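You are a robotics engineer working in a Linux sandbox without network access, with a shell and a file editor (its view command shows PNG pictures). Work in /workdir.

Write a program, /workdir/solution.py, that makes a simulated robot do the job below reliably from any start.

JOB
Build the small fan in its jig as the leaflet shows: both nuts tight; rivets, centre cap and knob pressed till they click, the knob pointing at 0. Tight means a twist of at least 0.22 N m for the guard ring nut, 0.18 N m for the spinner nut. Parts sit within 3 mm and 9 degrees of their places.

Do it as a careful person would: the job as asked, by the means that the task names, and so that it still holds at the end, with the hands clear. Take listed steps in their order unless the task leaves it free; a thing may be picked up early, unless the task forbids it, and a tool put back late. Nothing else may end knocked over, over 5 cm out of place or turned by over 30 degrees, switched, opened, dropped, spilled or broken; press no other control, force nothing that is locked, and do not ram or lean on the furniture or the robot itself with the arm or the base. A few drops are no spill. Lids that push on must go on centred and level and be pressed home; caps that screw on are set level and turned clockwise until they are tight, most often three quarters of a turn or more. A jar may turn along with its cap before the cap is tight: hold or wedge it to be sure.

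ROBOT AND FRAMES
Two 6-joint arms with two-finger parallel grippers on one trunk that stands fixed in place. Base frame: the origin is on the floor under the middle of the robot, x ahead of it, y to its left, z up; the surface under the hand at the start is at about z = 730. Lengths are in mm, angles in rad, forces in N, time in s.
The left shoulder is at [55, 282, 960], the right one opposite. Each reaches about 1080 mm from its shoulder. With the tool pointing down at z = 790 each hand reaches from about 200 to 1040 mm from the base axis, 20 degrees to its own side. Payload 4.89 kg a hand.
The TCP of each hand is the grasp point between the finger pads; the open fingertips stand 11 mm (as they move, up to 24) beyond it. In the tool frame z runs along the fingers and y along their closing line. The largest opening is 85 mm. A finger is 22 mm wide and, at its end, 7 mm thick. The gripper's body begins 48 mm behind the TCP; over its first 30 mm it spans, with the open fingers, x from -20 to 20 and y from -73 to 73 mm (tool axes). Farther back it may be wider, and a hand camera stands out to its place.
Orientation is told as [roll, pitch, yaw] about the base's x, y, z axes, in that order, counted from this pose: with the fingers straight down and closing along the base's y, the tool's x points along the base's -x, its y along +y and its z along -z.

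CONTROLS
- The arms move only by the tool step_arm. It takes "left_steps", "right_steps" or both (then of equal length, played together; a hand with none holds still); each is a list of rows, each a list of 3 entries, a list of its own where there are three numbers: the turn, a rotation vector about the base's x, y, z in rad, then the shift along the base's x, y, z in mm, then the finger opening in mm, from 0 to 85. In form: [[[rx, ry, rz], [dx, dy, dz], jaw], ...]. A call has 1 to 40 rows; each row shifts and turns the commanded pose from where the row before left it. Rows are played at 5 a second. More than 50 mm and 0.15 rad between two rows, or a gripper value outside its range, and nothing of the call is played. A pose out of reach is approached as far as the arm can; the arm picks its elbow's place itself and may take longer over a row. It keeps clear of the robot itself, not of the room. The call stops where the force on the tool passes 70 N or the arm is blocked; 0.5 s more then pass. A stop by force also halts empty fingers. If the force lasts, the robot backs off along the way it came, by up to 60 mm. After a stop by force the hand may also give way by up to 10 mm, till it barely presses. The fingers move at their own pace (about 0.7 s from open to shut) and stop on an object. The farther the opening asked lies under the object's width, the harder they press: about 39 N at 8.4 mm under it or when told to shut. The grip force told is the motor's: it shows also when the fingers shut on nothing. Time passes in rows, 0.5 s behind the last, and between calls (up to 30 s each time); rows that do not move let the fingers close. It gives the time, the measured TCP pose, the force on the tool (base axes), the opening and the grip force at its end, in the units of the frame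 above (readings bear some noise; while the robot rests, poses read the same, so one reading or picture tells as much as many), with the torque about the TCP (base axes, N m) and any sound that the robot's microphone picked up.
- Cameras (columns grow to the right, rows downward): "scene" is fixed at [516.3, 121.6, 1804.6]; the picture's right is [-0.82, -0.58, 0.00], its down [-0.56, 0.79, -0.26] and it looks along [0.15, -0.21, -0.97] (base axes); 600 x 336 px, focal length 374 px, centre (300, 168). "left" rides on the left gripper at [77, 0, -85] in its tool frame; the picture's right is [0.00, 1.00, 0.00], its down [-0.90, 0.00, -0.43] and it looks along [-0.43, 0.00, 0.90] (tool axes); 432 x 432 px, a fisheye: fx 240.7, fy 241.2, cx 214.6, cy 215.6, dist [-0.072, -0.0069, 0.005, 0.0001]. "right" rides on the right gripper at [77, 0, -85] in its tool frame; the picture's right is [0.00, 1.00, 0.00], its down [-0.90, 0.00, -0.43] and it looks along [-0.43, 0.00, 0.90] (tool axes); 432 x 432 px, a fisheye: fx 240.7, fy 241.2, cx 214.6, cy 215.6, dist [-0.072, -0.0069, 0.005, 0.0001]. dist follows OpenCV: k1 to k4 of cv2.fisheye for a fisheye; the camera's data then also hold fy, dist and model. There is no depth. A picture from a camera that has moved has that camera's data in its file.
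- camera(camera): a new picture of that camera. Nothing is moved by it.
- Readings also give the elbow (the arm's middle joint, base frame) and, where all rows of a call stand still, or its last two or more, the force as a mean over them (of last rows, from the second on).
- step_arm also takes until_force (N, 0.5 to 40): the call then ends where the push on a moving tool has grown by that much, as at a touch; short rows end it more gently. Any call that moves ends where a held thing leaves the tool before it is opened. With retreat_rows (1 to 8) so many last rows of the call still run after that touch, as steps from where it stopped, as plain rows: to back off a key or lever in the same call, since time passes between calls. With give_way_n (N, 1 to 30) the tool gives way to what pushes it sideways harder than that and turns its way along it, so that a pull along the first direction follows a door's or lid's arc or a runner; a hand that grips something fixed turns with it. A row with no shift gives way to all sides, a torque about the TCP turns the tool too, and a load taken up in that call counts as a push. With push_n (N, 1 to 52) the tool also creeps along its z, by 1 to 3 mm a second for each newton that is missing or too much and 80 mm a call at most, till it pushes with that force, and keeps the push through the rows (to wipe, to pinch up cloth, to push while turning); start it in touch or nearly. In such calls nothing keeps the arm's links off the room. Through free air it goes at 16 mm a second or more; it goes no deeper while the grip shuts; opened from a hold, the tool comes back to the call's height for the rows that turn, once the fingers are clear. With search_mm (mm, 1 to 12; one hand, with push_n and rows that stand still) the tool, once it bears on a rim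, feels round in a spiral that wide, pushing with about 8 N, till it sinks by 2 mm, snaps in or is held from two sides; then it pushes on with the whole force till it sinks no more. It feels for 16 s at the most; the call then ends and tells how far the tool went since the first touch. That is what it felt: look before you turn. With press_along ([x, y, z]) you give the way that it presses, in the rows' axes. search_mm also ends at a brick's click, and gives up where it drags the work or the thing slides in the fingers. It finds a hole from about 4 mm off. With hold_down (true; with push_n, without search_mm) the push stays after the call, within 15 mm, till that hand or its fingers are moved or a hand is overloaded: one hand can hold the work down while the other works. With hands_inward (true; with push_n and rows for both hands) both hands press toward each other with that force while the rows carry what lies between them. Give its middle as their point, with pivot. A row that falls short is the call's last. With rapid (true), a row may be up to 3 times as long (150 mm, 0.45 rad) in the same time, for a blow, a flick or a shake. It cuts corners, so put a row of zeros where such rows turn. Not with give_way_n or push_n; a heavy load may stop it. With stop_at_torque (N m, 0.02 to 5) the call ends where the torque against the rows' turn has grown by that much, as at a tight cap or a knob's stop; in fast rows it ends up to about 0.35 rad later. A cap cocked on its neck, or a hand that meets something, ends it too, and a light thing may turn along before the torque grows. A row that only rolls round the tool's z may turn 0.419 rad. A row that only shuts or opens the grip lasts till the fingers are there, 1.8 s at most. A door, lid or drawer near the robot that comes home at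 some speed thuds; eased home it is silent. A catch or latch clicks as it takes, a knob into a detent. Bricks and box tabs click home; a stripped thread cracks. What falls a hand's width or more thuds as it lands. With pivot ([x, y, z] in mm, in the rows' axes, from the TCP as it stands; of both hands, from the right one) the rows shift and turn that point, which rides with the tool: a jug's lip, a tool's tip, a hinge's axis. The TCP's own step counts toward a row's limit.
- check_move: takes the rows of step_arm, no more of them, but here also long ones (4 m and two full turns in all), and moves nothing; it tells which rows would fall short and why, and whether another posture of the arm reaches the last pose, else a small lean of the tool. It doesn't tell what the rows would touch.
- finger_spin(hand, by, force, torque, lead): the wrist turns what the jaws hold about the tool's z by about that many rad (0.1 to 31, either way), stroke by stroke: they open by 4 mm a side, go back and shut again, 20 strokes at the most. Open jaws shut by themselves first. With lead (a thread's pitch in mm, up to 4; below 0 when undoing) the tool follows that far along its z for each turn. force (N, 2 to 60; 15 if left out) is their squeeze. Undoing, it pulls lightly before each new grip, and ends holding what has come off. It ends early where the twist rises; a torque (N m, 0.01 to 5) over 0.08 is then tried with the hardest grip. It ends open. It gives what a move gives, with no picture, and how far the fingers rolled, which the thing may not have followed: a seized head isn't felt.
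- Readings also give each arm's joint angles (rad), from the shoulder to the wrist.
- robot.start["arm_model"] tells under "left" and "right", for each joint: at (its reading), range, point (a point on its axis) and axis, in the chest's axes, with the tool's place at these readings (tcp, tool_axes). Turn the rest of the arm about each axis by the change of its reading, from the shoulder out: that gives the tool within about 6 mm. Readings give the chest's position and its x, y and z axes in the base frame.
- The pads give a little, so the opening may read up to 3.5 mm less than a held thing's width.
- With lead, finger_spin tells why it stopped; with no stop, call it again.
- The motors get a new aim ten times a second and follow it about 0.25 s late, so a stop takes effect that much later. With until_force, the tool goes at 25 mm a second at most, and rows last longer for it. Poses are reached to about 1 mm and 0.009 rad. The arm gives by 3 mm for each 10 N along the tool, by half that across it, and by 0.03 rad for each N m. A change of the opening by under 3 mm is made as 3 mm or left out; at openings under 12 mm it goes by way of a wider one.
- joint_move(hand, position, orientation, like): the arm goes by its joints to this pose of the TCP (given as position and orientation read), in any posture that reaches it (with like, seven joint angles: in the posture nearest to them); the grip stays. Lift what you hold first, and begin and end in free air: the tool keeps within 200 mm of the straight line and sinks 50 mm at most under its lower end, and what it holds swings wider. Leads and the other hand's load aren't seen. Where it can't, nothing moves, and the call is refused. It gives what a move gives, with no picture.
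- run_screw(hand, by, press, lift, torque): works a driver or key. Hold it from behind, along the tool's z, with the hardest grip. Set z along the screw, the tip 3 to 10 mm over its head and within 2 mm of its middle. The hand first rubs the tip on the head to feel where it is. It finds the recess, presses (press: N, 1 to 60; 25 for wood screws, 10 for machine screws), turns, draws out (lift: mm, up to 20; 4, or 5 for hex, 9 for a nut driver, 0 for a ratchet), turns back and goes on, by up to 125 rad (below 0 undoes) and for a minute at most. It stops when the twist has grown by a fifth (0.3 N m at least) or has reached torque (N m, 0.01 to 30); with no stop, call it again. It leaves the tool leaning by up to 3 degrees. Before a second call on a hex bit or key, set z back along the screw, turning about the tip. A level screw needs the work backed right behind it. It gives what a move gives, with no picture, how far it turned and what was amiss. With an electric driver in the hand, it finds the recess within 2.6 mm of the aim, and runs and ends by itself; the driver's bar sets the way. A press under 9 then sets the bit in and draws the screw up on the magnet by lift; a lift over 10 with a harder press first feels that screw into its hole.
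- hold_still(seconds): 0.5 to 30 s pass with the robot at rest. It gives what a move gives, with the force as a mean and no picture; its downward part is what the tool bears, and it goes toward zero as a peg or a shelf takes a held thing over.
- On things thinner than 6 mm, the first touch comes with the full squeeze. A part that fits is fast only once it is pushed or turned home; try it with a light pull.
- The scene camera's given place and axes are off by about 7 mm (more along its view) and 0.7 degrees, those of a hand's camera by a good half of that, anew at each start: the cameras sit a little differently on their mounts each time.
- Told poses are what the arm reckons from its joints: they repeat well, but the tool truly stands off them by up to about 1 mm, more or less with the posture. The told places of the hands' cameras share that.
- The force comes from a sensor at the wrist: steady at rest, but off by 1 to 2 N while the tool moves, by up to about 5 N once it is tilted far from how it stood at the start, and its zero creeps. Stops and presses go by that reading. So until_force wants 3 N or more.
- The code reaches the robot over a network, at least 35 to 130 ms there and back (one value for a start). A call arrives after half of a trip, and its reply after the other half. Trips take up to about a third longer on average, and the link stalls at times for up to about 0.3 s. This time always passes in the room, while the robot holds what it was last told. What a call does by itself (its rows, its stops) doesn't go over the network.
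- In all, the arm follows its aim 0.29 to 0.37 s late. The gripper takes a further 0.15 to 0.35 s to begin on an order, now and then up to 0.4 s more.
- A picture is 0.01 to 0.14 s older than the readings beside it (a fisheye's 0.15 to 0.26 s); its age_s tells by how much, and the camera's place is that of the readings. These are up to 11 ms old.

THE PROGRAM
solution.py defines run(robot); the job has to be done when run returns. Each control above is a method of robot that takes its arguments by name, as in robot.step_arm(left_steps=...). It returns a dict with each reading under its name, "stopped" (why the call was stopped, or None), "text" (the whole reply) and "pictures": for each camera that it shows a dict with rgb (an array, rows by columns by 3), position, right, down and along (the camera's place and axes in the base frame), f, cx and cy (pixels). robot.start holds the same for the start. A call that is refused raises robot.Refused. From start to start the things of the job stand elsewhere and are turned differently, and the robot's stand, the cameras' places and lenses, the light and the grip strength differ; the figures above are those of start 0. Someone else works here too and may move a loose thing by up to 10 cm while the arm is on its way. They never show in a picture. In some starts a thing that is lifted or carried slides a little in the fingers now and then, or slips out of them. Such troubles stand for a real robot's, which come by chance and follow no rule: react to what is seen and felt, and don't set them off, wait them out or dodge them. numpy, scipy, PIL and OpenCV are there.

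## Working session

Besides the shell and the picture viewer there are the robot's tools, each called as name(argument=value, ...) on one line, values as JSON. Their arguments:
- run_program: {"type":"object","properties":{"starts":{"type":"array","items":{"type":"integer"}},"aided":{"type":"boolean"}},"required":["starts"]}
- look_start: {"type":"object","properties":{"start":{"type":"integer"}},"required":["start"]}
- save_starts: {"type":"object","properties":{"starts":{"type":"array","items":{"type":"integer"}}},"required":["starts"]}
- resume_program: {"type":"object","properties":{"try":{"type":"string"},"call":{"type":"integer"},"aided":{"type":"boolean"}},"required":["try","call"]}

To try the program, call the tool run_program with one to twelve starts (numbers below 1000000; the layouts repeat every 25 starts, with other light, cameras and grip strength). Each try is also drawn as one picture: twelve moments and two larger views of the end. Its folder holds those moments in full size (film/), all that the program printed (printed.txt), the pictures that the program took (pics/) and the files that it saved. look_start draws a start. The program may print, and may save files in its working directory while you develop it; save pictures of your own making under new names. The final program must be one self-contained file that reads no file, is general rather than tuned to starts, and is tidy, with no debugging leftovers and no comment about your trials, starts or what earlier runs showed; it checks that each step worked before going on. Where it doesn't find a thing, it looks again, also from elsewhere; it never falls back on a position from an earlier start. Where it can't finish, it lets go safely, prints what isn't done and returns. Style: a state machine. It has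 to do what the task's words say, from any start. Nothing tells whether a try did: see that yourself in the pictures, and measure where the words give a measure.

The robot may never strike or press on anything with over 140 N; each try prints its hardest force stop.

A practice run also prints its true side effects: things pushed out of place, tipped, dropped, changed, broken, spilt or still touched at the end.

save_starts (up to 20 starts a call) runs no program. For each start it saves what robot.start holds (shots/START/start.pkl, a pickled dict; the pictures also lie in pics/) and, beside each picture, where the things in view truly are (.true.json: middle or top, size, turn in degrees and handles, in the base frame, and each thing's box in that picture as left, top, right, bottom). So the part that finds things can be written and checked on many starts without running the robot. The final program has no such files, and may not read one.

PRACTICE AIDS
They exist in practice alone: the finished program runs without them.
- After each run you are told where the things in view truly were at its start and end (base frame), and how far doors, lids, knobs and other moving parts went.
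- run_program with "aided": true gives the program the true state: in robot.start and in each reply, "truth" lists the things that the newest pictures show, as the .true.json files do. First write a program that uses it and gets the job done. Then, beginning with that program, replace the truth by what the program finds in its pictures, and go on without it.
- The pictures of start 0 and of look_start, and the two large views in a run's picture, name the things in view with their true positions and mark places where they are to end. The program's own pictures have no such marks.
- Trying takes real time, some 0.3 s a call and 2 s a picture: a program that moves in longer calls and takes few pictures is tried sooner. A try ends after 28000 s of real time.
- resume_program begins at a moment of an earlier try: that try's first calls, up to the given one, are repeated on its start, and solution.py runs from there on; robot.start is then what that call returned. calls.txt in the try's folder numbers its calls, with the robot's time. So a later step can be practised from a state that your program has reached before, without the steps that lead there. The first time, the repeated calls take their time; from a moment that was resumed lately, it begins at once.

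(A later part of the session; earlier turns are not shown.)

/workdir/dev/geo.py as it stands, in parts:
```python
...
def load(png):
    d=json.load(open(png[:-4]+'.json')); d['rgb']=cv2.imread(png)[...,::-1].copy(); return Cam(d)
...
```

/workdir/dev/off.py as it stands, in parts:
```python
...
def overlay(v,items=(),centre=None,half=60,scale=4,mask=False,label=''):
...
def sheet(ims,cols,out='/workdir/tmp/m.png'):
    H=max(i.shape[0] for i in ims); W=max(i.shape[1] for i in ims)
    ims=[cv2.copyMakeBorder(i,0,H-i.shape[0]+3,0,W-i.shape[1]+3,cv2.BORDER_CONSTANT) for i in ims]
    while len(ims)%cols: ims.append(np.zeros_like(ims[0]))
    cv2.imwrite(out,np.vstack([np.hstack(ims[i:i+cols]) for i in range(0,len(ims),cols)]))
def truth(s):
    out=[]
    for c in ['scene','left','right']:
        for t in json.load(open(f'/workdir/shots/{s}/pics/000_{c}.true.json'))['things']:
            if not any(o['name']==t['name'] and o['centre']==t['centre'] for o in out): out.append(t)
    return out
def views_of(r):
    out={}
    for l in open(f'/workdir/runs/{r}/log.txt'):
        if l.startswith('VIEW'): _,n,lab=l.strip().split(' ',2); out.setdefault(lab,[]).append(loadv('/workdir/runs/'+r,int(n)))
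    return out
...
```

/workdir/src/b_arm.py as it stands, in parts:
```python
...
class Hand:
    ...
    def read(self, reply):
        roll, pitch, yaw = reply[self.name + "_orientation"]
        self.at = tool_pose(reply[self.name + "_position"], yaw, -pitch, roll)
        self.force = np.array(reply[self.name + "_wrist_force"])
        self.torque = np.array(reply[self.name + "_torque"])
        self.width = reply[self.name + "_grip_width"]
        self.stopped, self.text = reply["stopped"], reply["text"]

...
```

```bash
cd /workdir; cat src/g_cell.py; cat dev/harness.py; cat dev/off.py; cat tmp/tf.py; cat dev/lg.sh
```

```text
# ---------------------------------------------------------------- the work cell

class Cell:
    """Both hands, the jig's pose and what stands in the way; moves through free air."""

    def __init__(self, robot):
        self.robot = robot
        self.left, self.right = Hand(robot, "left", robot.start), Hand(robot, "right", robot.start)
        self.jig = pose([800.0, -50.0, 730.0])
        self.stacks = {}

    def other(self, hand):
        return self.right if hand is self.left else self.left

    def in_jig(self, position, yaw=0.0):
        return self.jig @ pose(position, yaw=yaw)

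    def ground(self, points, margin=0.0, without=()):
        """The height of whatever stands under each point, or within margin of it."""
        x, y, _ = apply(inverse(self.jig), points).T
        on_board = (x > BOARD_X[0] - margin) & (x < BOARD_X[1] + margin) & (np.abs(y) < BOARD_Y + margin)
        height = np.where(x > 170, np.maximum(110, 2 * (x - 170)), BOARD_TOP * on_board)
        for cx, cy, radius, top in FIXTURES:
            height = np.maximum(height, top * (np.hypot(x - cx, y - cy) < radius + margin))
        height = height + self.jig[2, 3]
        for name, stack in self.stacks.items():
            for cx, cy, radius, top in stack if name not in without else ():
                height = np.maximum(height, top * (np.hypot(points[:, 0] - cx, points[:, 1] - cy) < radius + margin))
        return height

    def clearance(self, hand, T, opening, load=(), margin=3.0, without=()):
        """How far the hand, with the load's points (tool frame), is above everything."""
        points = apply(T, np.vstack([hull(round(opening)), np.reshape(load, (-1, 3))]))
        joints = hand.reach.solve(T)[3] - UP * 65
        return min(np.min(points[:, 2] - self.ground(points, margin, without)),
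                   np.min(joints[:, 2] - self.ground(joints, 60.0, without)))

    def crossing(self, hand, goal):
        """Poses from where the hand is to the goal, turning the way that its last joint allows."""
        first, last = tool_angles(hand.aim), tool_angles(goal)
        short = wrap(last[0] - first[0])
        for swing in (short, short - np.sign(short) * 2 * np.pi):
            change = np.r_[swing, last[1:] - first[1:]]
            count = int(max(2, distance(hand.aim, goal) / 25, np.abs(change).sum() / 0.1)) + 1
            path = [tool_pose(hand.aim[:3, 3] + s * (goal - hand.aim)[:3, 3], *(first + s * change))
                    for s in np.linspace(0, 1, count + 1)]
            if np.abs(np.diff([hand.reach.solve(T)[2] for T in path])).max() < 2.0:
                break
        return path

    def travel(self, hand, goal, load=(), rest=2):
        """Go up as far as is needed, across, and down to the goal."""
        path = self.crossing(hand, goal)
        lifts = np.array([max(0.0, 14.0 - self.clearance(hand, T, hand.width, load, 16.0)) for T in path])
        heights = np.array([T[2, 3] for T in path])
        needed = maximum_filter(heights + lifts, 5, mode="nearest")
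        roof = np.minimum(np.maximum.accumulate(needed), np.maximum.accumulate(needed[::-1])[::-1])
        rows, last = [], hand.aim
        for T in [self.within_reach(hand, raised(T, lift)) for T, lift in zip(path, roof - heights)] + [goal]:
            rows += hand.line(T, 40.0, last)
            last = T
        if not hand.play(rows, rest):
            raise Setback(f"the {hand.name} hand was held up on its way")

    def within_reach(self, hand, T):
        """The pose, shifted level toward or away from the shoulder till the arm reaches it."""
        inward = unit((hand.reach.base - T[:3, 3]) * [1, 1, 0])
        for _ in range(80):
            stretch, room, _, _ = hand.reach.solve(T)
            if stretch >= 2 and room >= 0:
                break
            T = shifted(T, inward * (3.0 if stretch < 2 else -3.0))
        return T

    def park(self, hand):
        place = tool_pose([520.0, 470.0 * hand.side, 1060.0])
        if distance(hand.aim, place) > 30:
            self.travel(hand, place, rest=0)

    def take(self, hand):
        """Make room for this hand."""
        self.park(self.other(hand))
        return hand

    def look(self, hand, target, away, yaw=0.0, lean=0.0):
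        """A picture of the target from that far along the camera's axis, or from as near as is safe."""
        for further in np.arange(0, 200, 8):
            T = self.within_reach(hand, viewpoint(target, away + further, yaw, lean))
            if self.clearance(hand, T, hand.width, margin=12.0) > 10:
                break
        self.travel(hand, T)
        return hand.picture()

    def survey(self):
        """Find the jig, and with it the true seats of both cameras."""
        hand = self.take(self.right)
        self.stacks["unknown"] = [(700.0, 0.0, 2000.0, 900.0)]
        for place in ([600, -60, 1040], [680, -60, 1070], [600, 40, 1070], [600, -180, 1070]):
            self.travel(hand, tool_pose(place))
            jig = spot_jig(hand.picture(), self.jig[2, 3])
            if jig is not None:
                break
        else:
            raise Setback("the jig is not in sight")
        self.jig = pose([*jig[:2, 3], self.jig[2, 3]], yaw=yaw_of(jig))
        self.stacks.pop("unknown")
        views = []
        for hand in (self.right, self.left):
            self.take(hand)
            views.append([])
            for place, yaw, lean in (([-75, 0, 250], 0, 0), ([-120, 0, 190], 0, 0.5), ([-80, 15, 210], 1.57, 0),
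                                     ([-60, 0, 175], 0, -0.3), ([-80, -15, 210], -1.57, 0)):
                self.travel(hand, self.within_reach(hand, tool_pose(apply(self.jig, place), yaw, lean)))
                views[-1].append(hand.picture())
        mounts, jig, borne_out = calibrate(views, self.jig)
        if borne_out < 0.45:
            raise Setback("the pictures of the jig do not agree")
        (self.right.mount, self.left.mount), self.jig = mounts, jig


def viewpoint(target, away, yaw, lean):
    """The tool's pose that has the target in the middle of its camera's picture."""
    axes = tool_pose([0, 0, 0], yaw, lean)[:3, :3]
    return pose(target - axes @ (CAMERA_PLACE + away * np.array([-0.43, 0.0, 0.903])), axes)


# ================= development harness (not part of the final program)
import pickle, os, sys, time as _time
np.set_printoptions(suppress=True, linewidth=200, precision=2)
LOG = open('log.txt', 'w', buffering=1)
def note(*a): print(*a, file=LOG)
class Spy:
    def __init__(s, robot, n=0): s.r = robot; s.n = n; s.start = robot.start; s.Refused = robot.Refused; s.truth = robot.start.get('truth'); s.last = robot.start; s.start.setdefault('arm_model', pickle.load(open('/workdir/shots/0/start.pkl','rb'))['arm_model'])
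    def __getattr__(s, name):
        def call(**kw):
            r = getattr(s.r, name)(**kw); s.n += 1
            if 'truth' in r: s.truth = r['truth']
            if name == 'camera': note('#%d camera %s' % (s.n, kw['camera'])); return r
            if name == 'check_move': note('#%d check_move' % s.n, r['text'][:200]); return r
            s.last = r
            h = kw.get('hand') or ('left' if 'left_steps' in kw else 'right' if 'right_steps' in kw else getattr(s, 'h', 'right')); s.h = h
            o = {k: (np.round(v, 2).tolist() if not isinstance(v, (str, bool)) else v) for k, v in kw.items() if not k.endswith('_steps') and k != 'hand'}
            rows = kw.get(h + '_steps'); d = '' if rows is None else '%dr d%s j%.0f' % (len(rows), np.round(np.sum([q[1] for q in rows], 0), 1).tolist(), rows[-1][2])
            extra = [l for l in r['text'].split('\n') if not l.startswith(('left_', 'right_', 'time', 'chest', 'left joints', 'right joints'))]
            f = lambda v: ','.join('%g' % x for x in v)
            note('#%d t%.0f %s %s %s %s-> %s o %s F %s T %s w %g/%.0f %s' % (s.n, r['time'], h[0].upper(), '' if name == 'step_arm' else name, d, o or '', f(r[h + '_position']), f(r[h + '_orientation']), f(r[h + '_wrist_force']), f(r[h + '_torque']), r[h + '_grip_width'], r[h + '_finger_force'], ' | '.join(extra)))
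            return r
        return call
    def __getstate__(s): return {}
    def __setstate__(s, d): pass
_picture = Hand.picture
def _spy_picture(self):
    v = _picture(self); v.n = self.robot.n
    pickle.dump(dict(name=self.name, rgb=v.rgb, told=v.told, mount=self.mount, at=self.at, width=self.width, focal=v.focal, centre=v.centre, dist=v.dist, truth=self.robot.truth), open('v%04d.pkl' % v.n, 'wb'))
    return v
Hand.picture = _spy_picture
def truth_of(robot, name): return [t for t in robot.truth if t['name'] == name]
class _P(pickle.Pickler):
    def persistent_id(s, o):
        if isinstance(o, Spy): return 'spy'
        if (isinstance(o, type) or callable(o) and hasattr(o, '__code__')) and getattr(o, '__qualname__', '') in globals() and globals()[o.__qualname__] is o and o.__module__ == Spy.__module__: return o.__qualname__
def checkpoint(c, label='', extra=None):
    n = c.robot.n
    with open('ck%04d.pkl' % n, 'wb') as f: _P(f).dump((c, extra))
    note('CHECKPOINT', n, label)
def restore(robot, run, n):
    import glob
    d = glob.glob('/workdir/runs/%03d_*' % run)[0]; spy = Spy(robot, n)
    class U(pickle.Unpickler):
        def persistent_load(s, k): return spy if k == 'spy' else globals()[k]
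    c, extra = U(open(d + '/ck%04d.pkl' % n, 'rb')).load()
    return spy, c, extra
def true_pose(robot, name, k=0):
    t = truth_of(robot, name)[k]; note('TRUTH', name, t['centre'], t['yaw'], t['tilt'])
    return pose(np.array(t['centre'], float) - UP * t['size'][2] / 2, yaw=np.radians(t['yaw'] + 90))
def dev_pick(c, h, P, z, width, yaw=0.0, lean=0.0, jaw=0, extra=16):
    """grip part at P (bottom frame) with the fingertips at height z over its bottom"""
    G = tool_pose([0, 0, z], yaw, lean) @ pose([0, 0, -fingertip(width)])
    W = pose(P[:3, 3]) @ G
    h.grip(width + extra); c.travel(h, raised(W, 35)); h.picture()
    h.move(W, stride=6, until_force=8); h.grip(jaw); h.picture(); h.move(raised(h.aim, 40), stride=10, rest=2); h.picture()
    return inverse(P) @ W
def spin(h, **kw):
    h.read(h.robot.finger_spin(hand=h.name, **kw)); h.aim = h.at; h.jaw = h.width
_play = Hand.play
def _spy_play(self, *a, **k):
    r = _play(self, *a, **k); d, w = difference(self.aim, self.at)
    if np.abs(d).max() > 0.9 or np.abs(w).max() > 0.01: note('   off aim', d.round(1), w.round(3).tolist())
    return r
Hand.play = _spy_play
"""offline helpers: loads the program's sources"""
import glob,pickle,types,json,sys
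for f in sorted(glob.glob('/workdir/src/*.py')): exec(compile(open(f).read(),f,'exec'))
np.set_printoptions(suppress=True,linewidth=200,precision=2)
def RUN(n): return glob.glob('/workdir/runs/%03d_*'%n)[0] if isinstance(n,int) else n
def loadv(run,n=None,mount=None):
    f=run if n is None else RUN(run)+'/v%04d.pkl'%n
    d=pickle.load(open(f,'rb')); T=d['told']
    pic=dict(rgb=d['rgb'],f=d['focal'][0],fy=d['focal'][1],cx=d['centre'][0],cy=d['centre'][1],dist=d['dist'],right=T[:3,0],down=T[:3,1],along=T[:3,2],position=T[:3,3])
    v=View(pic,types.SimpleNamespace(mount=d['mount'] if mount is None else mount,at=d['at'],width=d['width'])); v.truth=d['truth']; v.name=d['name']; v.n=int(f[-8:-4]); return v
def allv(run): return [loadv(f) for f in sorted(glob.glob(RUN(run)+'/v*.pkl'))]
def startv(s,h):
    d=pickle.load(open(f'/workdir/shots/{s}/start.pkl','rb')); r,p,y=d[h+'_orientation']
    return View(d['pictures'][h],types.SimpleNamespace(mount=np.zeros(6),at=tool_pose(d[h+'_position'],y,-p,r),width=85))
def overlay(v,items=(),centre=None,half=60,scale=4,mask=False,label=''):
    im=v.rgb[...,::-1].copy()
    if mask: im[v.free==0]=im[v.free==0]//2+np.array([90,0,90],np.uint8)
    im=cv2.resize(im,None,fx=scale,fy=scale,interpolation=cv2.INTER_CUBIC)
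    for shape,T in items:
        for e in shape(apply(inverse(T),v.eye)):
            for p in v.project(apply(T,e.points)): cv2.circle(im,tuple(np.round(((p+.5)*scale-.5)*4).astype(int)),4,(0,0,255),-1,cv2.LINE_AA,2)
    if centre is not None:
        c=v.project(centre) if len(centre)==3 else np.array(centre); c=np.clip(c,half,431-half).astype(int)
        im=im[int((c[1]-half)*scale):int((c[1]+half)*scale),int((c[0]-half)*scale):int((c[0]+half)*scale)].copy()
    cv2.putText(im,'%s %s'%(getattr(v,'n',''),label),(4,14),0,0.5,(0,255,255),1,cv2.LINE_AA)
    return im
def grid(v,T,ax,hw,hh,res,step=5):
    u,w={'z':([0,-1,0],[-1,0,0]),'x':([0,-1,0],[0,0,-1]),'y':([1,0,0],[0,0,-1])}[ax]
    A,B=np.meshgrid(np.arange(-hw,hw+1e-6,res),np.arange(-hh,hh+1e-6,res))
    uv=v.project(apply(T,A[...,None]*np.array(u)+B[...,None]*np.array(w))).astype(np.float32)
    im=cv2.remap(v.rgb,uv[...,0],uv[...,1],cv2.INTER_CUBIC)[...,::-1].copy(); ov=im.copy()
    for a in np.arange(-(hw//step)*step,hw+1,step): x=int(round((a+hw)/res)); cv2.line(ov,(x,0),(x,im.shape[0]),(255,255,0),1)
    for b in np.arange(-(hh//step)*step,hh+1,step): y=int(round((b+hh)/res)); cv2.line(ov,(0,y),(im.shape[1],y),(255,255,0),1)
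    im=cv2.addWeighted(im,0.75,ov,0.25,0)
    for a in np.arange(-(hw//step)*step,hw+1,step): cv2.putText(im,'%g'%(a*sum(u)+0),(int((a+hw)/res)+2,12),0,0.4,(0,255,255),1)
    for b in np.arange(-(hh//step)*step,hh+1,step): cv2.putText(im,'%g'%(b*sum(w)+0),(2,int((b+hh)/res)-2),0,0.4,(0,255,255),1)
    return im
def sheet(ims,cols,out='/workdir/tmp/m.png'):
    H=max(i.shape[0] for i in ims); W=max(i.shape[1] for i in ims)
    ims=[cv2.copyMakeBorder(i,0,H-i.shape[0]+3,0,W-i.shape[1]+3,cv2.BORDER_CONSTANT) for i in ims]
    while len(ims)%cols: ims.append(np.zeros_like(ims[0]))
    cv2.imwrite(out,np.vstack([np.hstack(ims[i:i+cols]) for i in range(0,len(ims),cols)]))
def truth(s):
    out=[]
    for c in ['scene','left','right']:
        for t in json.load(open(f'/workdir/shots/{s}/pics/000_{c}.true.json'))['things']:
            if not any(o['name']==t['name'] and o['centre']==t['centre'] for o in out): out.append(t)
    return out
def views_of(r):
    out={}
    for l in open(f'/workdir/runs/{r}/log.txt'):
        if l.startswith('VIEW'): _,n,lab=l.strip().split(' ',2); out.setdefault(lab,[]).append(loadv('/workdir/runs/'+r,int(n)))
    return out
def jig_of(r): return pickle.load(open(f'/workdir/runs/{r}/jig.pkl','rb'))
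exec(open('/workdir/dev/off.py').read())
import time
NAMES={'white guard basket':BASKET,'guard ring nut':RING_NUT,'rotor hub':HUB,'rotor blade':BLADE,'spinner nut':SPINNER,'green-rimmed grille':GRILLE,'push rivet':RIVET,'centre cap':CAP,'dial knob':KNOB}
class C:
    def __init__(s,J): s.jig=J
    def in_jig(s,p,yaw=0.): return s.jig@pose(p,yaw=yaw)
    def level(s,x,y): return BOARD_TOP*(BOARD_X[0]<x<BOARD_X[1] and abs(y)<BOARD_Y)
def ctr(part,P): return apply(P,[38,0,4] if part is BLADE else UP*part.height/2)
if __name__=='__main__':
  for s in map(int,sys.argv[1:]):
    r='018_start%d'%s; V=views_of(r); c=C(jig_of(r)); TR=truth(s%25); t0=time.time()
    for v in V['over']+V.get('rack',[]):
        out=[]
        for nm,part in NAMES.items():
            tr=[t for t in TR if t['name']==nm]; hit=set()
            for sp in spots(c,v,part):
                P,sh=locate([v],part,part.guesses(c,sp),6)
                d=[np.linalg.norm(ctr(part,P)[:2]-t['centre'][:2]) for t in tr] if P is not None else [99]
                if min(d)<8: hit.add(int(np.argmin(d))); out.append('%s %.2f/%.0f'%(nm.split()[-1][:4]+nm[0],sh,min(d)))
                elif sh>0.5: out.append('FALSE-%s %.2f@%s'%(nm.split()[-1][:4]+nm[0],sh,apply(inverse(c.jig),sp)[:2].round().astype(int).tolist()))
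            for k,t in enumerate(tr):
                px=v.project(np.array(t['centre'],float))
                if k not in hit and np.hypot(*(px-215))<150 and v.shows(px[None]+np.array([[0,0],[14,14],[-14,14]])).all(): out.append('MISS-'+nm)
        print(s,v.n,' '.join(out))
    print('time',round(time.time()-t0))
#!/bin/bash
# lg.sh run [from call]
grep -v "^left_\|^right_\|^chest\| camera \(left\|right\)\|^time" /workdir/runs/$(printf %03d $1)_*/log.txt | sed 's/the commanded pose now lies.*//; s/the force on the tool changed by as much as was asked/TOUCH/; s/stopped in row/row/; s/ (\(right\|left\) hand)//' | awk -v n=${2:-0} 'BEGIN{p=(n==0)} /^#/{k=substr($1,2)+0; if(k>=n)p=1} p' | cut -c1-${3:-420}
```

```bash
cd /workdir; ls runs; ls start0/pics pics | head -30; cat dev/e9.py; python3 - <<'P'
exec(open('/workdir/dev/off.py').read())
for t in truth(14): print({k:v for k,v in t.items() if k!='box'})
P
```

```text
002_start1
004_start10
005_start10
006_start3
007_start3
008_start18
009_start18
010_start18
011_start10
012_start10
013_start10
014_start10
015_start10
016_start10
017_start10
018_start28
018_start34
018_start36
018_start39
018_start44
018_start48
pics:

start0/pics:
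000_left.json
000_left.png
000_right.json
000_right.png
000_scene.json
000_scene.png
def run(robot):
    robot=Spy(robot); c=Cell(robot); t0=_time.time(); c.survey(); checkpoint(c,'surveyed'); pickle.dump(c.jig,open('jig.pkl','wb'))
    seen={}
    def upd():
        for n in {t['name'] for t in robot.truth}:
            L=truth_of(robot,n)
            if len(L)>=len(seen.get(n,[])): seen[n]=L
    def pair(h,p,away,label,side=45):
        for s in (-side,side):
            v=c.look(h,np.array(p,float)+[0,s,0],away,0,-0.3); note('VIEW',v.n,label); upd()
    c.stacks['b']=[(*apply(c.jig,[20,290,0])[:2],220,790),(*apply(c.jig,[20,-300,0])[:2],190,790)]
    h=c.left
    for p in ([-130,170,20],[-130,330,20]): v=c.look(h,apply(c.jig,p),290,0,-0.3); note('VIEW',v.n,'over'); upd()
    pair(h,seen['white guard basket'][0]['centre'],240,'white guard basket')
    for n in ('centre cap','dial knob','spinner nut','rotor hub','guard ring nut'):
        if n in seen: pair(h,seen[n][0]['centre'],150,n)
    h=c.take(c.right)
    for p in ([-130,-170,20],[-130,-330,20]): v=c.look(h,apply(c.jig,p),290,0,-0.3); note('VIEW',v.n,'over'); upd()
    pair(h,seen['green-rimmed grille'][0]['centre'],240,'green-rimmed grille')
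    pair(h,apply(c.jig,[-195,-184,30]),140,'rotor blade')
    v=c.look(h,apply(c.jig,[-175,-356,20]),200,0,-0.3); note('VIEW',v.n,'rack'); upd()
    for t in seen['push rivet']:
        if t['tilt']>20: pair(h,t['centre'],135,'push rivet',40)
    pickle.dump(seen,open('seen.pkl','wb')); note('REAL',t0,_time.time())
{'name': 'white guard basket', 'centre': [785.0, 243.0, 764.0], 'size': [218.0, 218.0, 50.0], 'yaw': -170.0, 'tilt': 0, 'foot_top_z': [739.0, 789.0]}
{'name': 'rotor hub', 'centre': [567.0, 165.0, 748.0], 'size': [49.0, 49.0, 18.0], 'yaw': 163.0, 'tilt': 0, 'foot_top_z': [739.0, 757.0]}
{'name': 'rotor blade', 'centre': [594.0, -114.0, 752.0], 'size': [84.0, 56.0, 21.0], 'yaw': 0.0, 'tilt': 0, 'foot_top_z': [741.0, 762.0]}
{'name': 'rotor blade', 'centre': [594.0, -192.0, 752.0], 'size': [84.0, 56.0, 21.0], 'yaw': 0.0, 'tilt': 0, 'foot_top_z': [741.0, 762.0]}
{'name': 'rotor blade', 'centre': [594.0, -270.0, 752.0], 'size': [84.0, 56.0, 21.0], 'yaw': 0.0, 'tilt': 0, 'foot_top_z': [741.0, 762.0]}
{'name': 'green-rimmed grille', 'centre': [768.0, -278.0, 760.0], 'size': [218.0, 218.0, 43.0], 'yaw': -90.0, 'tilt': 0, 'foot_top_z': [739.0, 782.0]}
{'name': 'guard ring nut', 'centre': [565.0, 94.0, 746.0], 'size': [44.0, 44.0, 14.0], 'yaw': -74.0, 'tilt': 0, 'foot_top_z': [739.0, 753.0]}
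{'name': 'spinner nut', 'centre': [598.0, 237.0, 749.0], 'size': [42.0, 42.0, 21.0], 'yaw': -90.0, 'tilt': 0, 'foot_top_z': [739.0, 760.0]}
{'name': 'push rivet', 'centre': [573.0, -343.0, 753.0], 'size': [14.0, 14.0, 24.0], 'yaw': -90.0, 'tilt': 0, 'foot_top_z': [741.0, 765.0]}
{'name': 'push rivet', 'centre': [618.0, -343.0, 753.0], 'size': [14.0, 14.0, 24.0], 'yaw': -90.0, 'tilt': 0, 'foot_top_z': [741.0, 765.0]}
{'name': 'push rivet', 'centre': [570.0, -419.0, 742.0], 'size': [14.0, 14.0, 24.0], 'yaw': -59.0, 'tilt': 180, 'foot_top_z': [730.0, 754.0]}
{'name': 'push rivet', 'centre': [618.0, -386.0, 753.0], 'size': [14.0, 14.0, 24.0], 'yaw': -90.0, 'tilt': 0, 'foot_top_z': [741.0, 765.0]}
{'name': 'centre cap', 'centre': [598.0, 357.0, 747.0], 'size': [49.0, 49.0, 16.0], 'yaw': -90.0, 'tilt': 0, 'foot_top_z': [739.0, 755.0]}
{'name': 'dial knob', 'centre': [598.0, 297.0, 747.0], 'size': [32.0, 32.0, 16.0], 'yaw': -65.0, 'tilt': 0, 'foot_top_z': [739.0, 755.0]}
{'name': 'small fan body', 'centre': [684.0, -8.0, 800.0], 'size': [87.0, 254.0, 122.0], 'yaw': -90.0, 'tilt': 0, 'foot_top_z': [739.0, 860.0]}
{'name': 'fan jig board', 'centre': [713.0, -8.0, 792.0], 'size': [800.0, 340.0, 125.0], 'yaw': -90.0, 'tilt': 0, 'foot_top_z': [730.0, 855.0]}
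```

```bash
cd /workdir; python3 - <<'P'
exec(open('/workdir/dev/off.py').read())
ims=[]
for s in (34,36,28):
    V=views_of('018_start%d'%s)
    print({k:[v.n for v in vs] for k,vs in V.items()})
    for v in V['over'][:3]+V['rack'][:1]: ims.append(overlay(v,scale=1))
sheet(ims,4)
P
```

```text
{'over': [26, 28, 55, 57], 'white guard basket': [30, 32], 'centre cap': [34, 36], 'dial knob': [38, 40], 'spinner nut': [42, 44], 'rotor hub': [46, 48], 'guard ring nut': [50, 52], 'green-rimmed grille': [59, 61], 'rotor blade': [63, 65], 'rack': [67], 'push rivet': [69, 71, 73, 75]}
{'over': [26, 28, 55, 57], 'white guard basket': [30, 32], 'centre cap': [34, 36], 'dial knob': [38, 40], 'spinner nut': [42, 44], 'rotor hub': [46, 48], 'guard ring nut': [50, 52], 'green-rimmed grille': [59, 61], 'rotor blade': [63, 65], 'rack': [67], 'push rivet': [69, 71, 73, 75]}
{'over': [26, 28, 55, 57], 'white guard basket': [30, 32], 'centre cap': [34, 36], 'dial knob': [38, 40], 'spinner nut': [42, 44], 'rotor hub': [46, 48], 'guard ring nut': [50, 52], 'green-rimmed grille': [59, 61], 'rotor blade': [63, 65], 'rack': [67], 'push rivet': [69, 71, 73, 75]}
```

View /workdir/tmp/m.png

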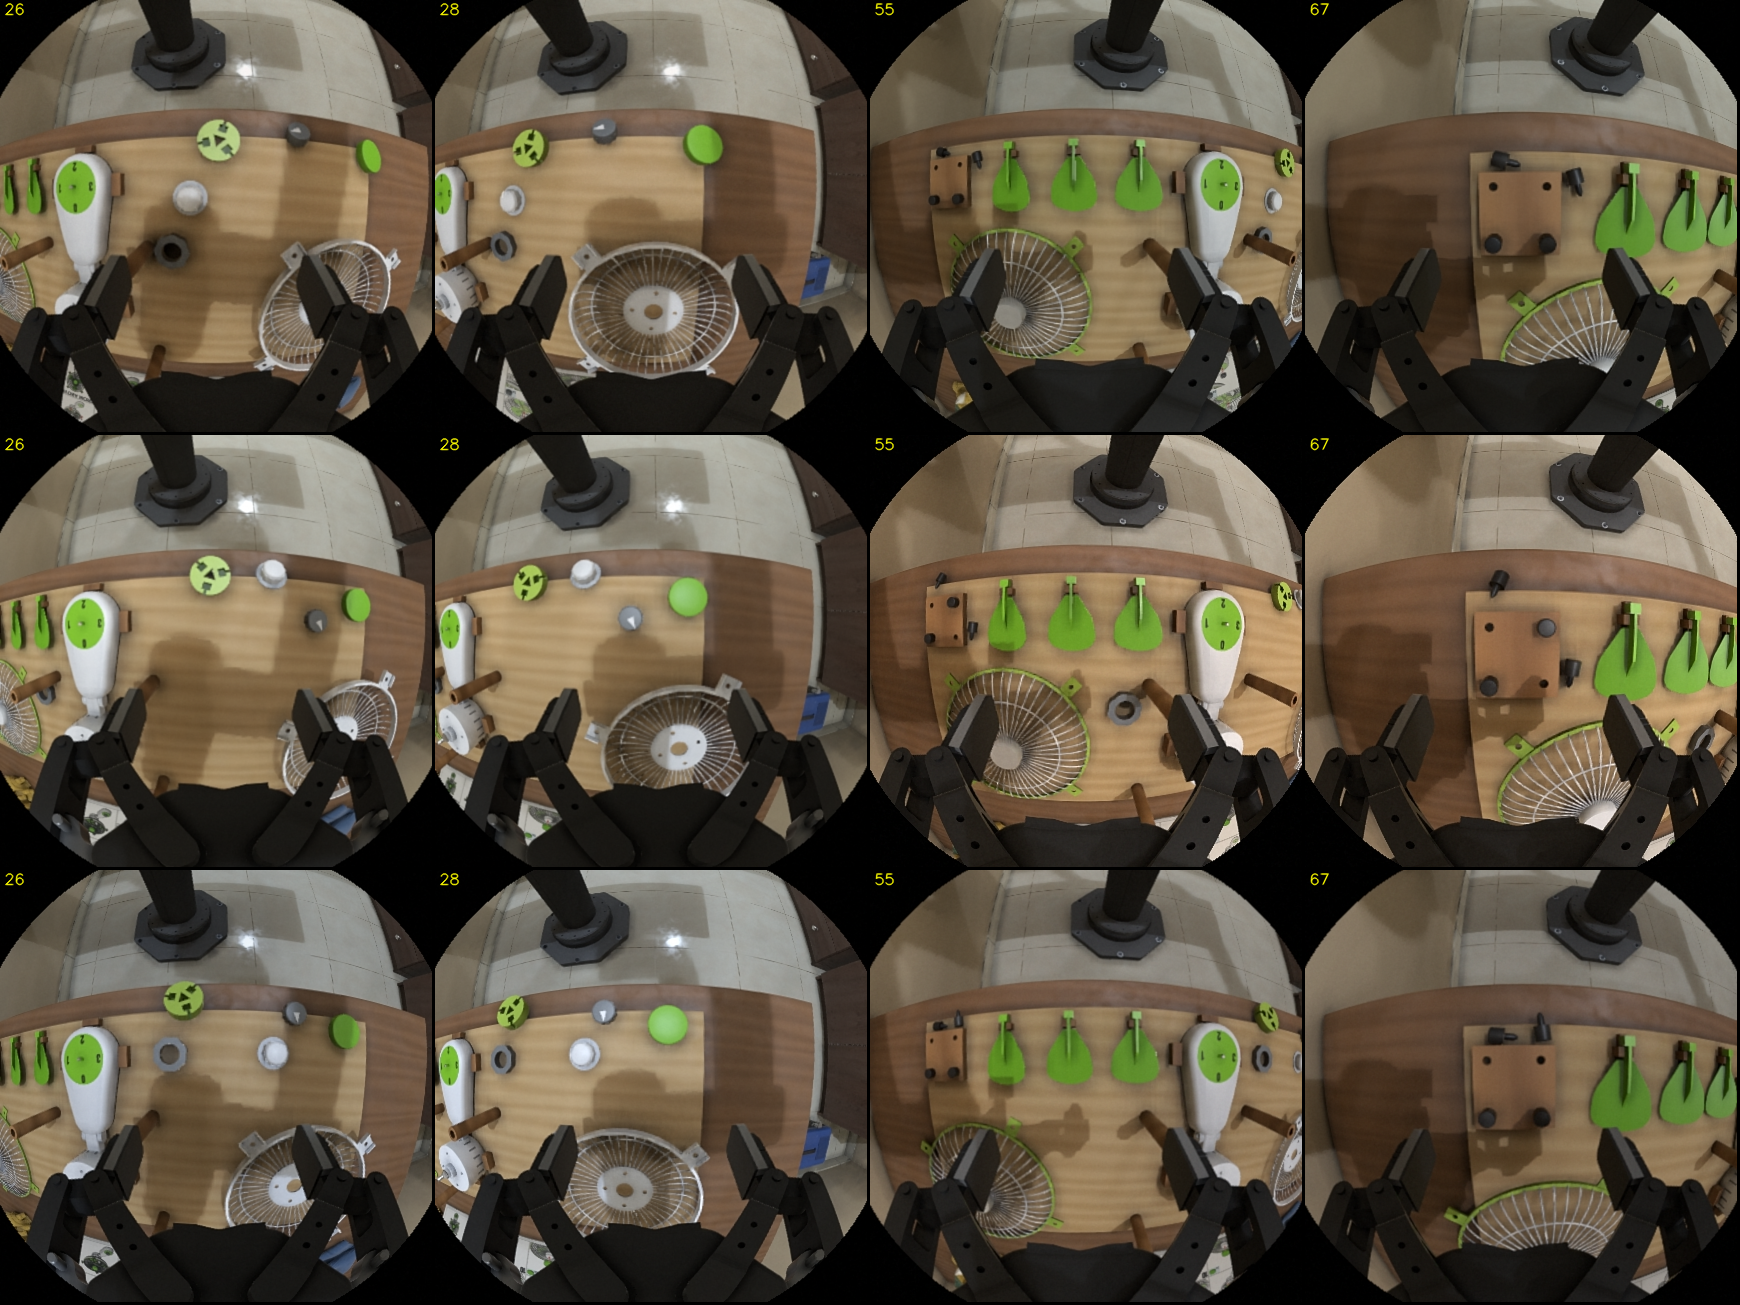

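```bash
cd /workdir; cat dev/e8.py | head -50; grep -h -o "| .*\|w [0-9./]* .*" runs/01[2-7]*/log.txt | sed 's/^w [0-9./]* //' | sed 's/[-0-9.]\+/N/g' | sort | uniq -c | sort -rn | cut -c1-420 | head -24; python3 -c "
import pickle;d=pickle.load(open('/workdir/shots/0/start.pkl','rb'));print(d['arm_model']['right']['range'])"
```

```text
def run(robot):
    robot,c,_=restore(robot,16,247); h=c.right
    TT=lambda n:note('T',n,[(t['centre'],t['yaw'],t['tilt']) for t in truth_of(robot,n)])
    def sync(): h.play([],rest=2); h.aim=h.at if distance(h.aim,h.at)>1 else h.aim
    c.look(h,apply(c.jig,[0,0,150]),200,1.57,0.75)
    c.stacks['rack']=[(*apply(c.jig,[-172,-356,0])[:2],50,767)]
    for k,(hole,ang,lean) in enumerate((((-149.5,-335),-135,0),((-194.5,-335),135,0),((-149.5,-378),45,0.5))):
        th=np.radians(ang); yaw=wrap(th+np.pi) if lean==0 else th
        P=c.in_jig([*hole,11]); off=3.5 if lean==0 else 11*np.cos(lean)-3
        G=pose([-off,0,16+11*np.sin(lean)])@tool_pose([0,0,0],0,lean)@pose([0,0,-24.3])
        h.grip(26); c.travel(h,raised(P@G,25)); h.picture(); h.move(P@G,stride=5,until_force=6); h.grip(0); h.move(raised(h.aim,16),stride=3); h.move(raised(h.aim,25),stride=10,rest=2); h.picture()
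        goal=c.in_jig(heading(th)*121.2+[1,0.8,119],yaw)@G
        c.travel(h,raised(goal,40),[[0,0,42]]); h.move(raised(goal,16),stride=5,until_force=5); h.picture(); TT('push rivet')
        h.move(raised(goal,-2),stride=1.5,until_force=4); note('gap',h.at[2,3]-goal[2,3])
        if h.at[2,3]-goal[2,3]>6: h.play([],rest=5,push_n=8,search_mm=3,press_along=[0,0,-1]); note('gap',h.at[2,3]-goal[2,3])
        h.picture(); TT('push rivet')
        if k==0:
            for n in (15,30,45):
                h.play([],rest=6,push_n=n); note('gap',h.at[2,3]-goal[2,3]); h.picture(); TT('push rivet')
                if 'click' in h.text: break
        h.grip(26); h.move(raised(h.aim,22),stride=6); sync(); h.picture(); TT('push rivet')
        if k>0:
            h.grip(0); top=c.in_jig(heading(th)*121.2+[1,0.8,143],yaw)@pose([-11*np.cos(lean)*(lean>0),0,11*np.sin(lean)])@tool_pose([0,0,0],0,lean)@pose([0,0,-24.3])
            h.move(raised(top,12),rest=1); h.move(raised(top,-3),stride=1.5,until_force=4); note('gap',h.at[2,3]-top[2,3])
            for n in (15,30,48):
                h.play([],rest=6,push_n=n,press_along=[0,0,-1]); note('gap',h.at[2,3]-top[2,3])
                if 'click' in h.text: break
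            h.move(raised(h.aim,30),stride=6); sync(); h.grip(40); h.picture(); TT('push rivet')
    checkpoint(c,'rivets')
    h.grip(85); h=c.take(c.left); h.grip(85)
    c.look(h,apply(c.jig,[-169,365,15]),150,0,-0.3); P=true_pose(robot,'centre cap')
    G=dev_pick(c,h,P,5,49); goal=c.in_jig([1,0.8,158],yaw_of(P))@G
    c.travel(h,raised(goal,35)); h.move(raised(goal,18),stride=5,until_force=5); h.picture(); TT('centre cap')
    h.move(raised(goal,-4),stride=1.5,until_force=4); h.picture(); TT('centre cap')
    for n in (10,25,45):
        h.play([],rest=6,push_n=n,**({'search_mm':3} if n==10 else {})); h.picture(); TT('centre cap')
        if 'click' in h.text: break
    h.grip(65); h.move(raised(h.aim,30),stride=6); sync(); h.grip(85); c.stacks['basket'].append((*c.jig[:2,3],26,908)); h.picture(); TT('centre cap'); TT('green-rimmed grille')
    c.look(h,apply(c.jig,[-169,305,15]),150,0,-0.3); P=true_pose(robot,'dial knob')
    G=dev_pick(c,h,P,5,32,yaw=yaw_of(P)); goal=c.in_jig([-168,0,46])@G
    c.travel(h,raised(goal,35)); h.move(raised(goal,16),stride=5,until_force=5); h.picture(); TT('dial knob')
    h.move(raised(goal,-3),stride=1.5,until_force=4); h.picture(); TT('dial knob')
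    for n in (10,25,45):
        h.play([],rest=6,push_n=n,**({'search_mm':3} if n==10 else {})); h.picture(); TT('dial knob')
        if 'click' in h.text: break
    h.grip(48); h.move(raised(h.aim,30),stride=6); sync(); h.picture(); TT('dial knob')
    215 
     11 stopped in row N (right hand): the force on the tool changed by as much as was asked; the commanded pose now lies on the row's line, as far along as the tool got
      7 fingers rolled: N | strokes: N
      4 the right tool went since the first touch: [N, N, N] | stopped in row N (right hand): it sank and bears again, or is held from two sides; the commanded pose is now the measured one
      4 heard: snap
      3 stopped in row N (left hand): the force on the tool changed by as much as was asked; the commanded pose now lies on the row's line, as far along as the tool got
      2 the right tool went since the first touch: [N, N, N]
      2 the left tool went since the first touch: [N, N, N] | stopped in row N (left hand): it sank and bears again, or is held from two sides; the commanded pose is now the measured one
      2 fingers rolled: N | strokes: N | stopped: the twist at the wrist rose to the torque asked for
      1 stopped in row N (right hand): the torque grew by the amount asked; the commanded pose is now the measured one
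      1 stopped in row N (right hand): the held thing left the tool; the commanded pose is now the measured one
[[-2.96706, 2.96706], [-1.65806, 1.95477], [0.0, 0.0], [0.03491, 2.86234], [-1.15192, 4.76475], [-2.96706, 2.96706], [-3.05433, 3.05433]]
```

```bash
cd /workdir; dev/lg.sh 17 0 330 | grep -v "off aim" | grep "push_n\|until_force\|TRUTH" | cut -c1-330 | head -40
```

```text
#253 t841 R  6r d[0.0, 0.0, -25.0] j26 {'until_force': 6}-> 565.5,-443.1,781.3 o 0.012,0.005,0.005 F -0.2,0,0.4 T 0.01,-0.02,-0.02 w 26.4/0 
#259 t852 R  5r d[0.0, 0.0, -24.0] j0 {'until_force': 5}-> 630.7,-195.5,905.1 o 0.012,0.004,0.793 F -0.1,0.3,0.3 T -0.04,0,-0.01 w 13.6/42 
#261 t854 R  13r d[0.0, 0.0, -18.0] j0 {'until_force': 4}-> 630.7,-195.6,901.3 o 0.012,0.004,0.793 F 0.2,0.4,1.2 T -0.05,0.04,-0.02 w 13.6/42 row 5: TOUCH; 
#262 t859 R  5r d[0.0, 0.0, 0.0] j0 {'push_n': 8, 'search_mm': 3, 'press_along': [0, 0, -1]}-> 632.2,-197.1,892.1 o 0,-0.016,0.791 F 0.9,0.5,2.3 T 0.02,0.02,-0.02 w 13.6/42 the right tool went since the first touch: [1.4, -1.4, -9.3] | row 5: it sank and bears again, or is held from two sides; the commanded pose is now the measu
#264 t861 R  6r d[0.0, 0.0, 0.0] j0 {'push_n': 15}-> 632.3,-197.2,890.6 o 0,-0.016,0.791 F -2.5,-0.7,14 T 0.02,0.13,-0.03 w 13.6/42 heard: snap
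#266 t863 R  6r d[0.0, 0.0, 0.0] j0 {'push_n': 30}-> 632.4,-197.4,890.3 o -0.002,-0.019,0.791 F -6.4,-2.1,29.2 T 0,0.19,-0.03 w 13.6/41 
#268 t865 R  6r d[0.0, 0.0, 0.0] j0 {'push_n': 45}-> 633.1,-197,888.1 o -0.002,-0.019,0.793 F -10,-2.3,44.9 T -0.05,0.38,0.05 w 13.6/41 
#277 t877 R  6r d[0.0, 0.0, -25.0] j26 {'until_force': 6}-> 520.7,-443.4,781.9 o -0.002,0.005,-0.002 F -0.2,0,0.7 T 0,-0.04,-0.01 w 26/0 
#283 t890 R  5r d[0.0, 0.0, -24.0] j0 {'until_force': 5}-> 629.8,-19.1,906.5 o 0.002,0,-0.782 F 0.1,0,0.4 T 0.02,0.01,-0.01 w 13.6/42 
#285 t892 R  13r d[0.0, 0.0, -18.0] j0 {'until_force': 4}-> 629.9,-19.1,901.7 o 0,0,-0.782 F 0,0.2,1.2 T -0.03,-0.01,-0.01 w 13.6/42 row 7: TOUCH; 
#286 t898 R  5r d[0.0, 0.0, 0.0] j0 {'push_n': 8, 'search_mm': 3, 'press_along': [0, 0, -1]}-> 630.9,-21.9,892.1 o 0,-0.002,-0.784 F -0.2,-0.8,2.2 T -0.01,0.01,-0.01 w 13.6/42 the right tool went since the first touch: [1.0, -3.3, -9.3] | row 5: it sank and bears again, or is held from two sides; the commanded pose is now the me
#294 t907 R  11r d[0.0, 0.0, -15.0] j0 {'until_force': 4}-> 632.8,-21.1,899.4 o -0.002,-0.002,-0.782 F -0.4,0,1.1 T -0.01,-0.02,-0.02 w 0/32 row 10: TOUCH; 
#295 t909 R  6r d[0.0, 0.0, 0.0] j0 {'push_n': 15, 'press_along': [0, 0, -1]}-> 632.9,-21.3,898.1 o 0.003,-0.004,-0.784 F -0.6,-0.8,14.8 T 0,0.04,-0.01 w 0/31 heard: snap
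#296 t911 R  6r d[0.0, 0.0, 0.0] j0 {'push_n': 30, 'press_along': [0, 0, -1]}-> 632.9,-21.2,897.9 o 0.007,-0.007,-0.784 F -2.8,-2.2,28.6 T -0.09,0.1,-0.02 w 0/32 
#297 t913 R  6r d[0.0, 0.0, 0.0] j0 {'push_n': 48, 'press_along': [0, 0, -1]}-> 633,-21.1,897.7 o 0.01,-0.007,-0.783 F -7.3,-2.5,47.3 T -0.09,0.2,-0.03 w 0/32 
#305 t927 R  6r d[0.0, 0.0, -25.0] j26 {'until_force': 6}-> 551.2,-487.2,783.8 o 0,-0.496,0.002 F -0.7,-0.6,0.9 T 0.1,-0.01,0.05 w 26/0 
#311 t939 R  5r d[0.0, 0.0, -24.0] j0 {'until_force': 5}-> 790.5,-35,907.7 o 0.002,-0.501,0.787 F 0,-0.5,0.4 T 0.08,0.06,0 w 0/34 
#313 t942 R  13r d[0.0, 0.0, -18.0] j0 {'until_force': 4}-> 791.3,-34.3,895.1 o 0.002,-0.501,0.787 F 0.6,0.5,0.3 T 0.07,0.01,-0.01 w 0/32 row 12: TOUCH; 
#321 t952 R  11r d[0.0, 0.0, -15.0] j0 {'until_force': 4}-> 788.6,-36.6,899.4 o 0,-0.505,0.787 F 0.1,-0.2,4.2 T 0.06,0.09,0 w 0/32 
#322 t954 R  6r d[0.0, 0.0, 0.0] j0 {'push_n': 15, 'press_along': [0, 0, -1]}-> 788.8,-36.5,898.6 o -0.004,-0.513,0.791 F 1.5,0,14.5 T 0.13,-0.01,-0.01 w 0/32 
#323 t956 R  6r d[0.0, 0.0, 0.0] j0 {'push_n': 30, 'press_along': [0, 0, -1]}-> 788.6,-36.5,898.4 o -0.007,-0.52,0.792 F -0.6,-0.2,30.1 T 0.11,0.02,-0.01 w 0/31 
#324 t958 R  6r d[0.0, 0.0, 0.0] j0 {'push_n': 48, 'press_along': [0, 0, -1]}-> 788.6,-36.6,898.2 o -0.013,-0.53,0.796 F -3.6,-1.1,48.4 T 0.15,0.06,0.01 w 0/32 
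TRUTH centre cap [548.0, 257.0, 747.0] -90.0 0
#337 t982 L  6r d[0.0, 0.0, -35.0] j65 {'until_force': 8}-> 546.8,256.4,764.2 o 0.006,0,-0.007 F -0.5,0.5,1 T -0.04,-0.05,0.05 w 64.8/0 
#343 t993 L  4r d[0.0, 0.0, -17.0] j0 {'until_force': 5}-> 717.8,-107.8,930.6 o 0.005,0,-0.005 F 0.1,-0.4,-0.4 T 0.07,0.01,0.06 w 48.7/42 
#345 t997 L  15r d[0.0, 0.0, -22.0] j0 {'until_force': 4}-> 717.6,-107.6,916.7 o 0.007,0,-0.005 F -0.2,-0.3,0.8 T 0.05,-0.04,0.05 w 48.7/41 row 13: TOUCH; 
#347 t1005 L  6r d[0.0, 0.0, 0.0] j0 {'push_n': 10, 'search_mm': 3}-> 717.4,-105.3,917 o -0.009,-0.005,0.002 F 2,-1.8,0 T 0.04,-0.03,0.05 w 48.7/42 the left tool went since the first touch: [-0.3, 2.3, 0.5] | row 6: it sank and bears again, or is held from two sides; the commanded pose is now the measured one
#349 t1007 L  6r d[0.0, 0.0, 0.0] j0 {'push_n': 25}-> 717.7,-106.2,914.9 o -0.01,-0.012,0.002 F -2.8,-0.6,23.9 T 0.19,-0.03,0.04 w 48.7/42 heard: snap
#351 t1009 L  6r d[0.0, 0.0, 0.0] j0 {'push_n': 45}-> 718.2,-106.3,907.5 o -0.004,-0.019,0.001 F -3.3,1.5,45 T 0.45,0.12,0.08 w 48.7/41 
TRUTH dial knob [548.0, 197.0, 747.0] -65.0 0
#363 t1028 L  6r d[0.0, 0.0, -35.0] j48 {'until_force': 8}-> 548.2,197.1,767.3 o -0.007,0.004,0.436 F 0.6,-0.2,0.4 T 0.04,0.06,0.05 w 48/0 
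#369 t1038 L  4r d[0.0, 0.0, -19.0] j0 {'until_force': 5}-> 549.3,-108.7,820.3 o -0.004,0.002,0.002 F -0.4,-0.8,0.3 T 0.13,-0.06,0.07 w 31.9/41 
#371 t1040 L  13r d[0.0, 0.0, -19.0] j0 {'until_force': 4}-> 550.1,-108.6,810.3 o -0.004,0.002,0.003 F 0.6,0.1,-0.2 T -0.01,-0.04,0.06 w 31.9/41 row 9: TOUCH; 
#373 t1046 L  6r d[0.0, 0.0, 0.0] j0 {'push_n': 10, 'search_mm': 3}-> 551.1,-109.5,805.9 o 0,0.011,0.002 F -0.6,0.3,1.3 T 0,-0.06,0.06 w 31.9/42 the left tool went since the first touch: [0.8, -0.2, 0.2] | row 6: it sank and bears again, or is held from two sides; the commanded pose is now the measured one
#375 t1048 L  6r d[0.0, 0.0, 0.0] j0 {'push_n': 25}-> 550.9,-109.7,805.5 o -0.002,0.009,0.002 F -5.4,4.6,23.6 T 0.14,0.09,0.05 w 31.9/42 
#377 t1050 L  6r d[0.0, 0.0, 0.0] j0 {'push_n': 45}-> 551.9,-109.2,798.3 o 0,0.003,0.002 F -7.7,9.9,45.6 T 0.3,0.19,0.08 w 31.9/41 heard: snap
```

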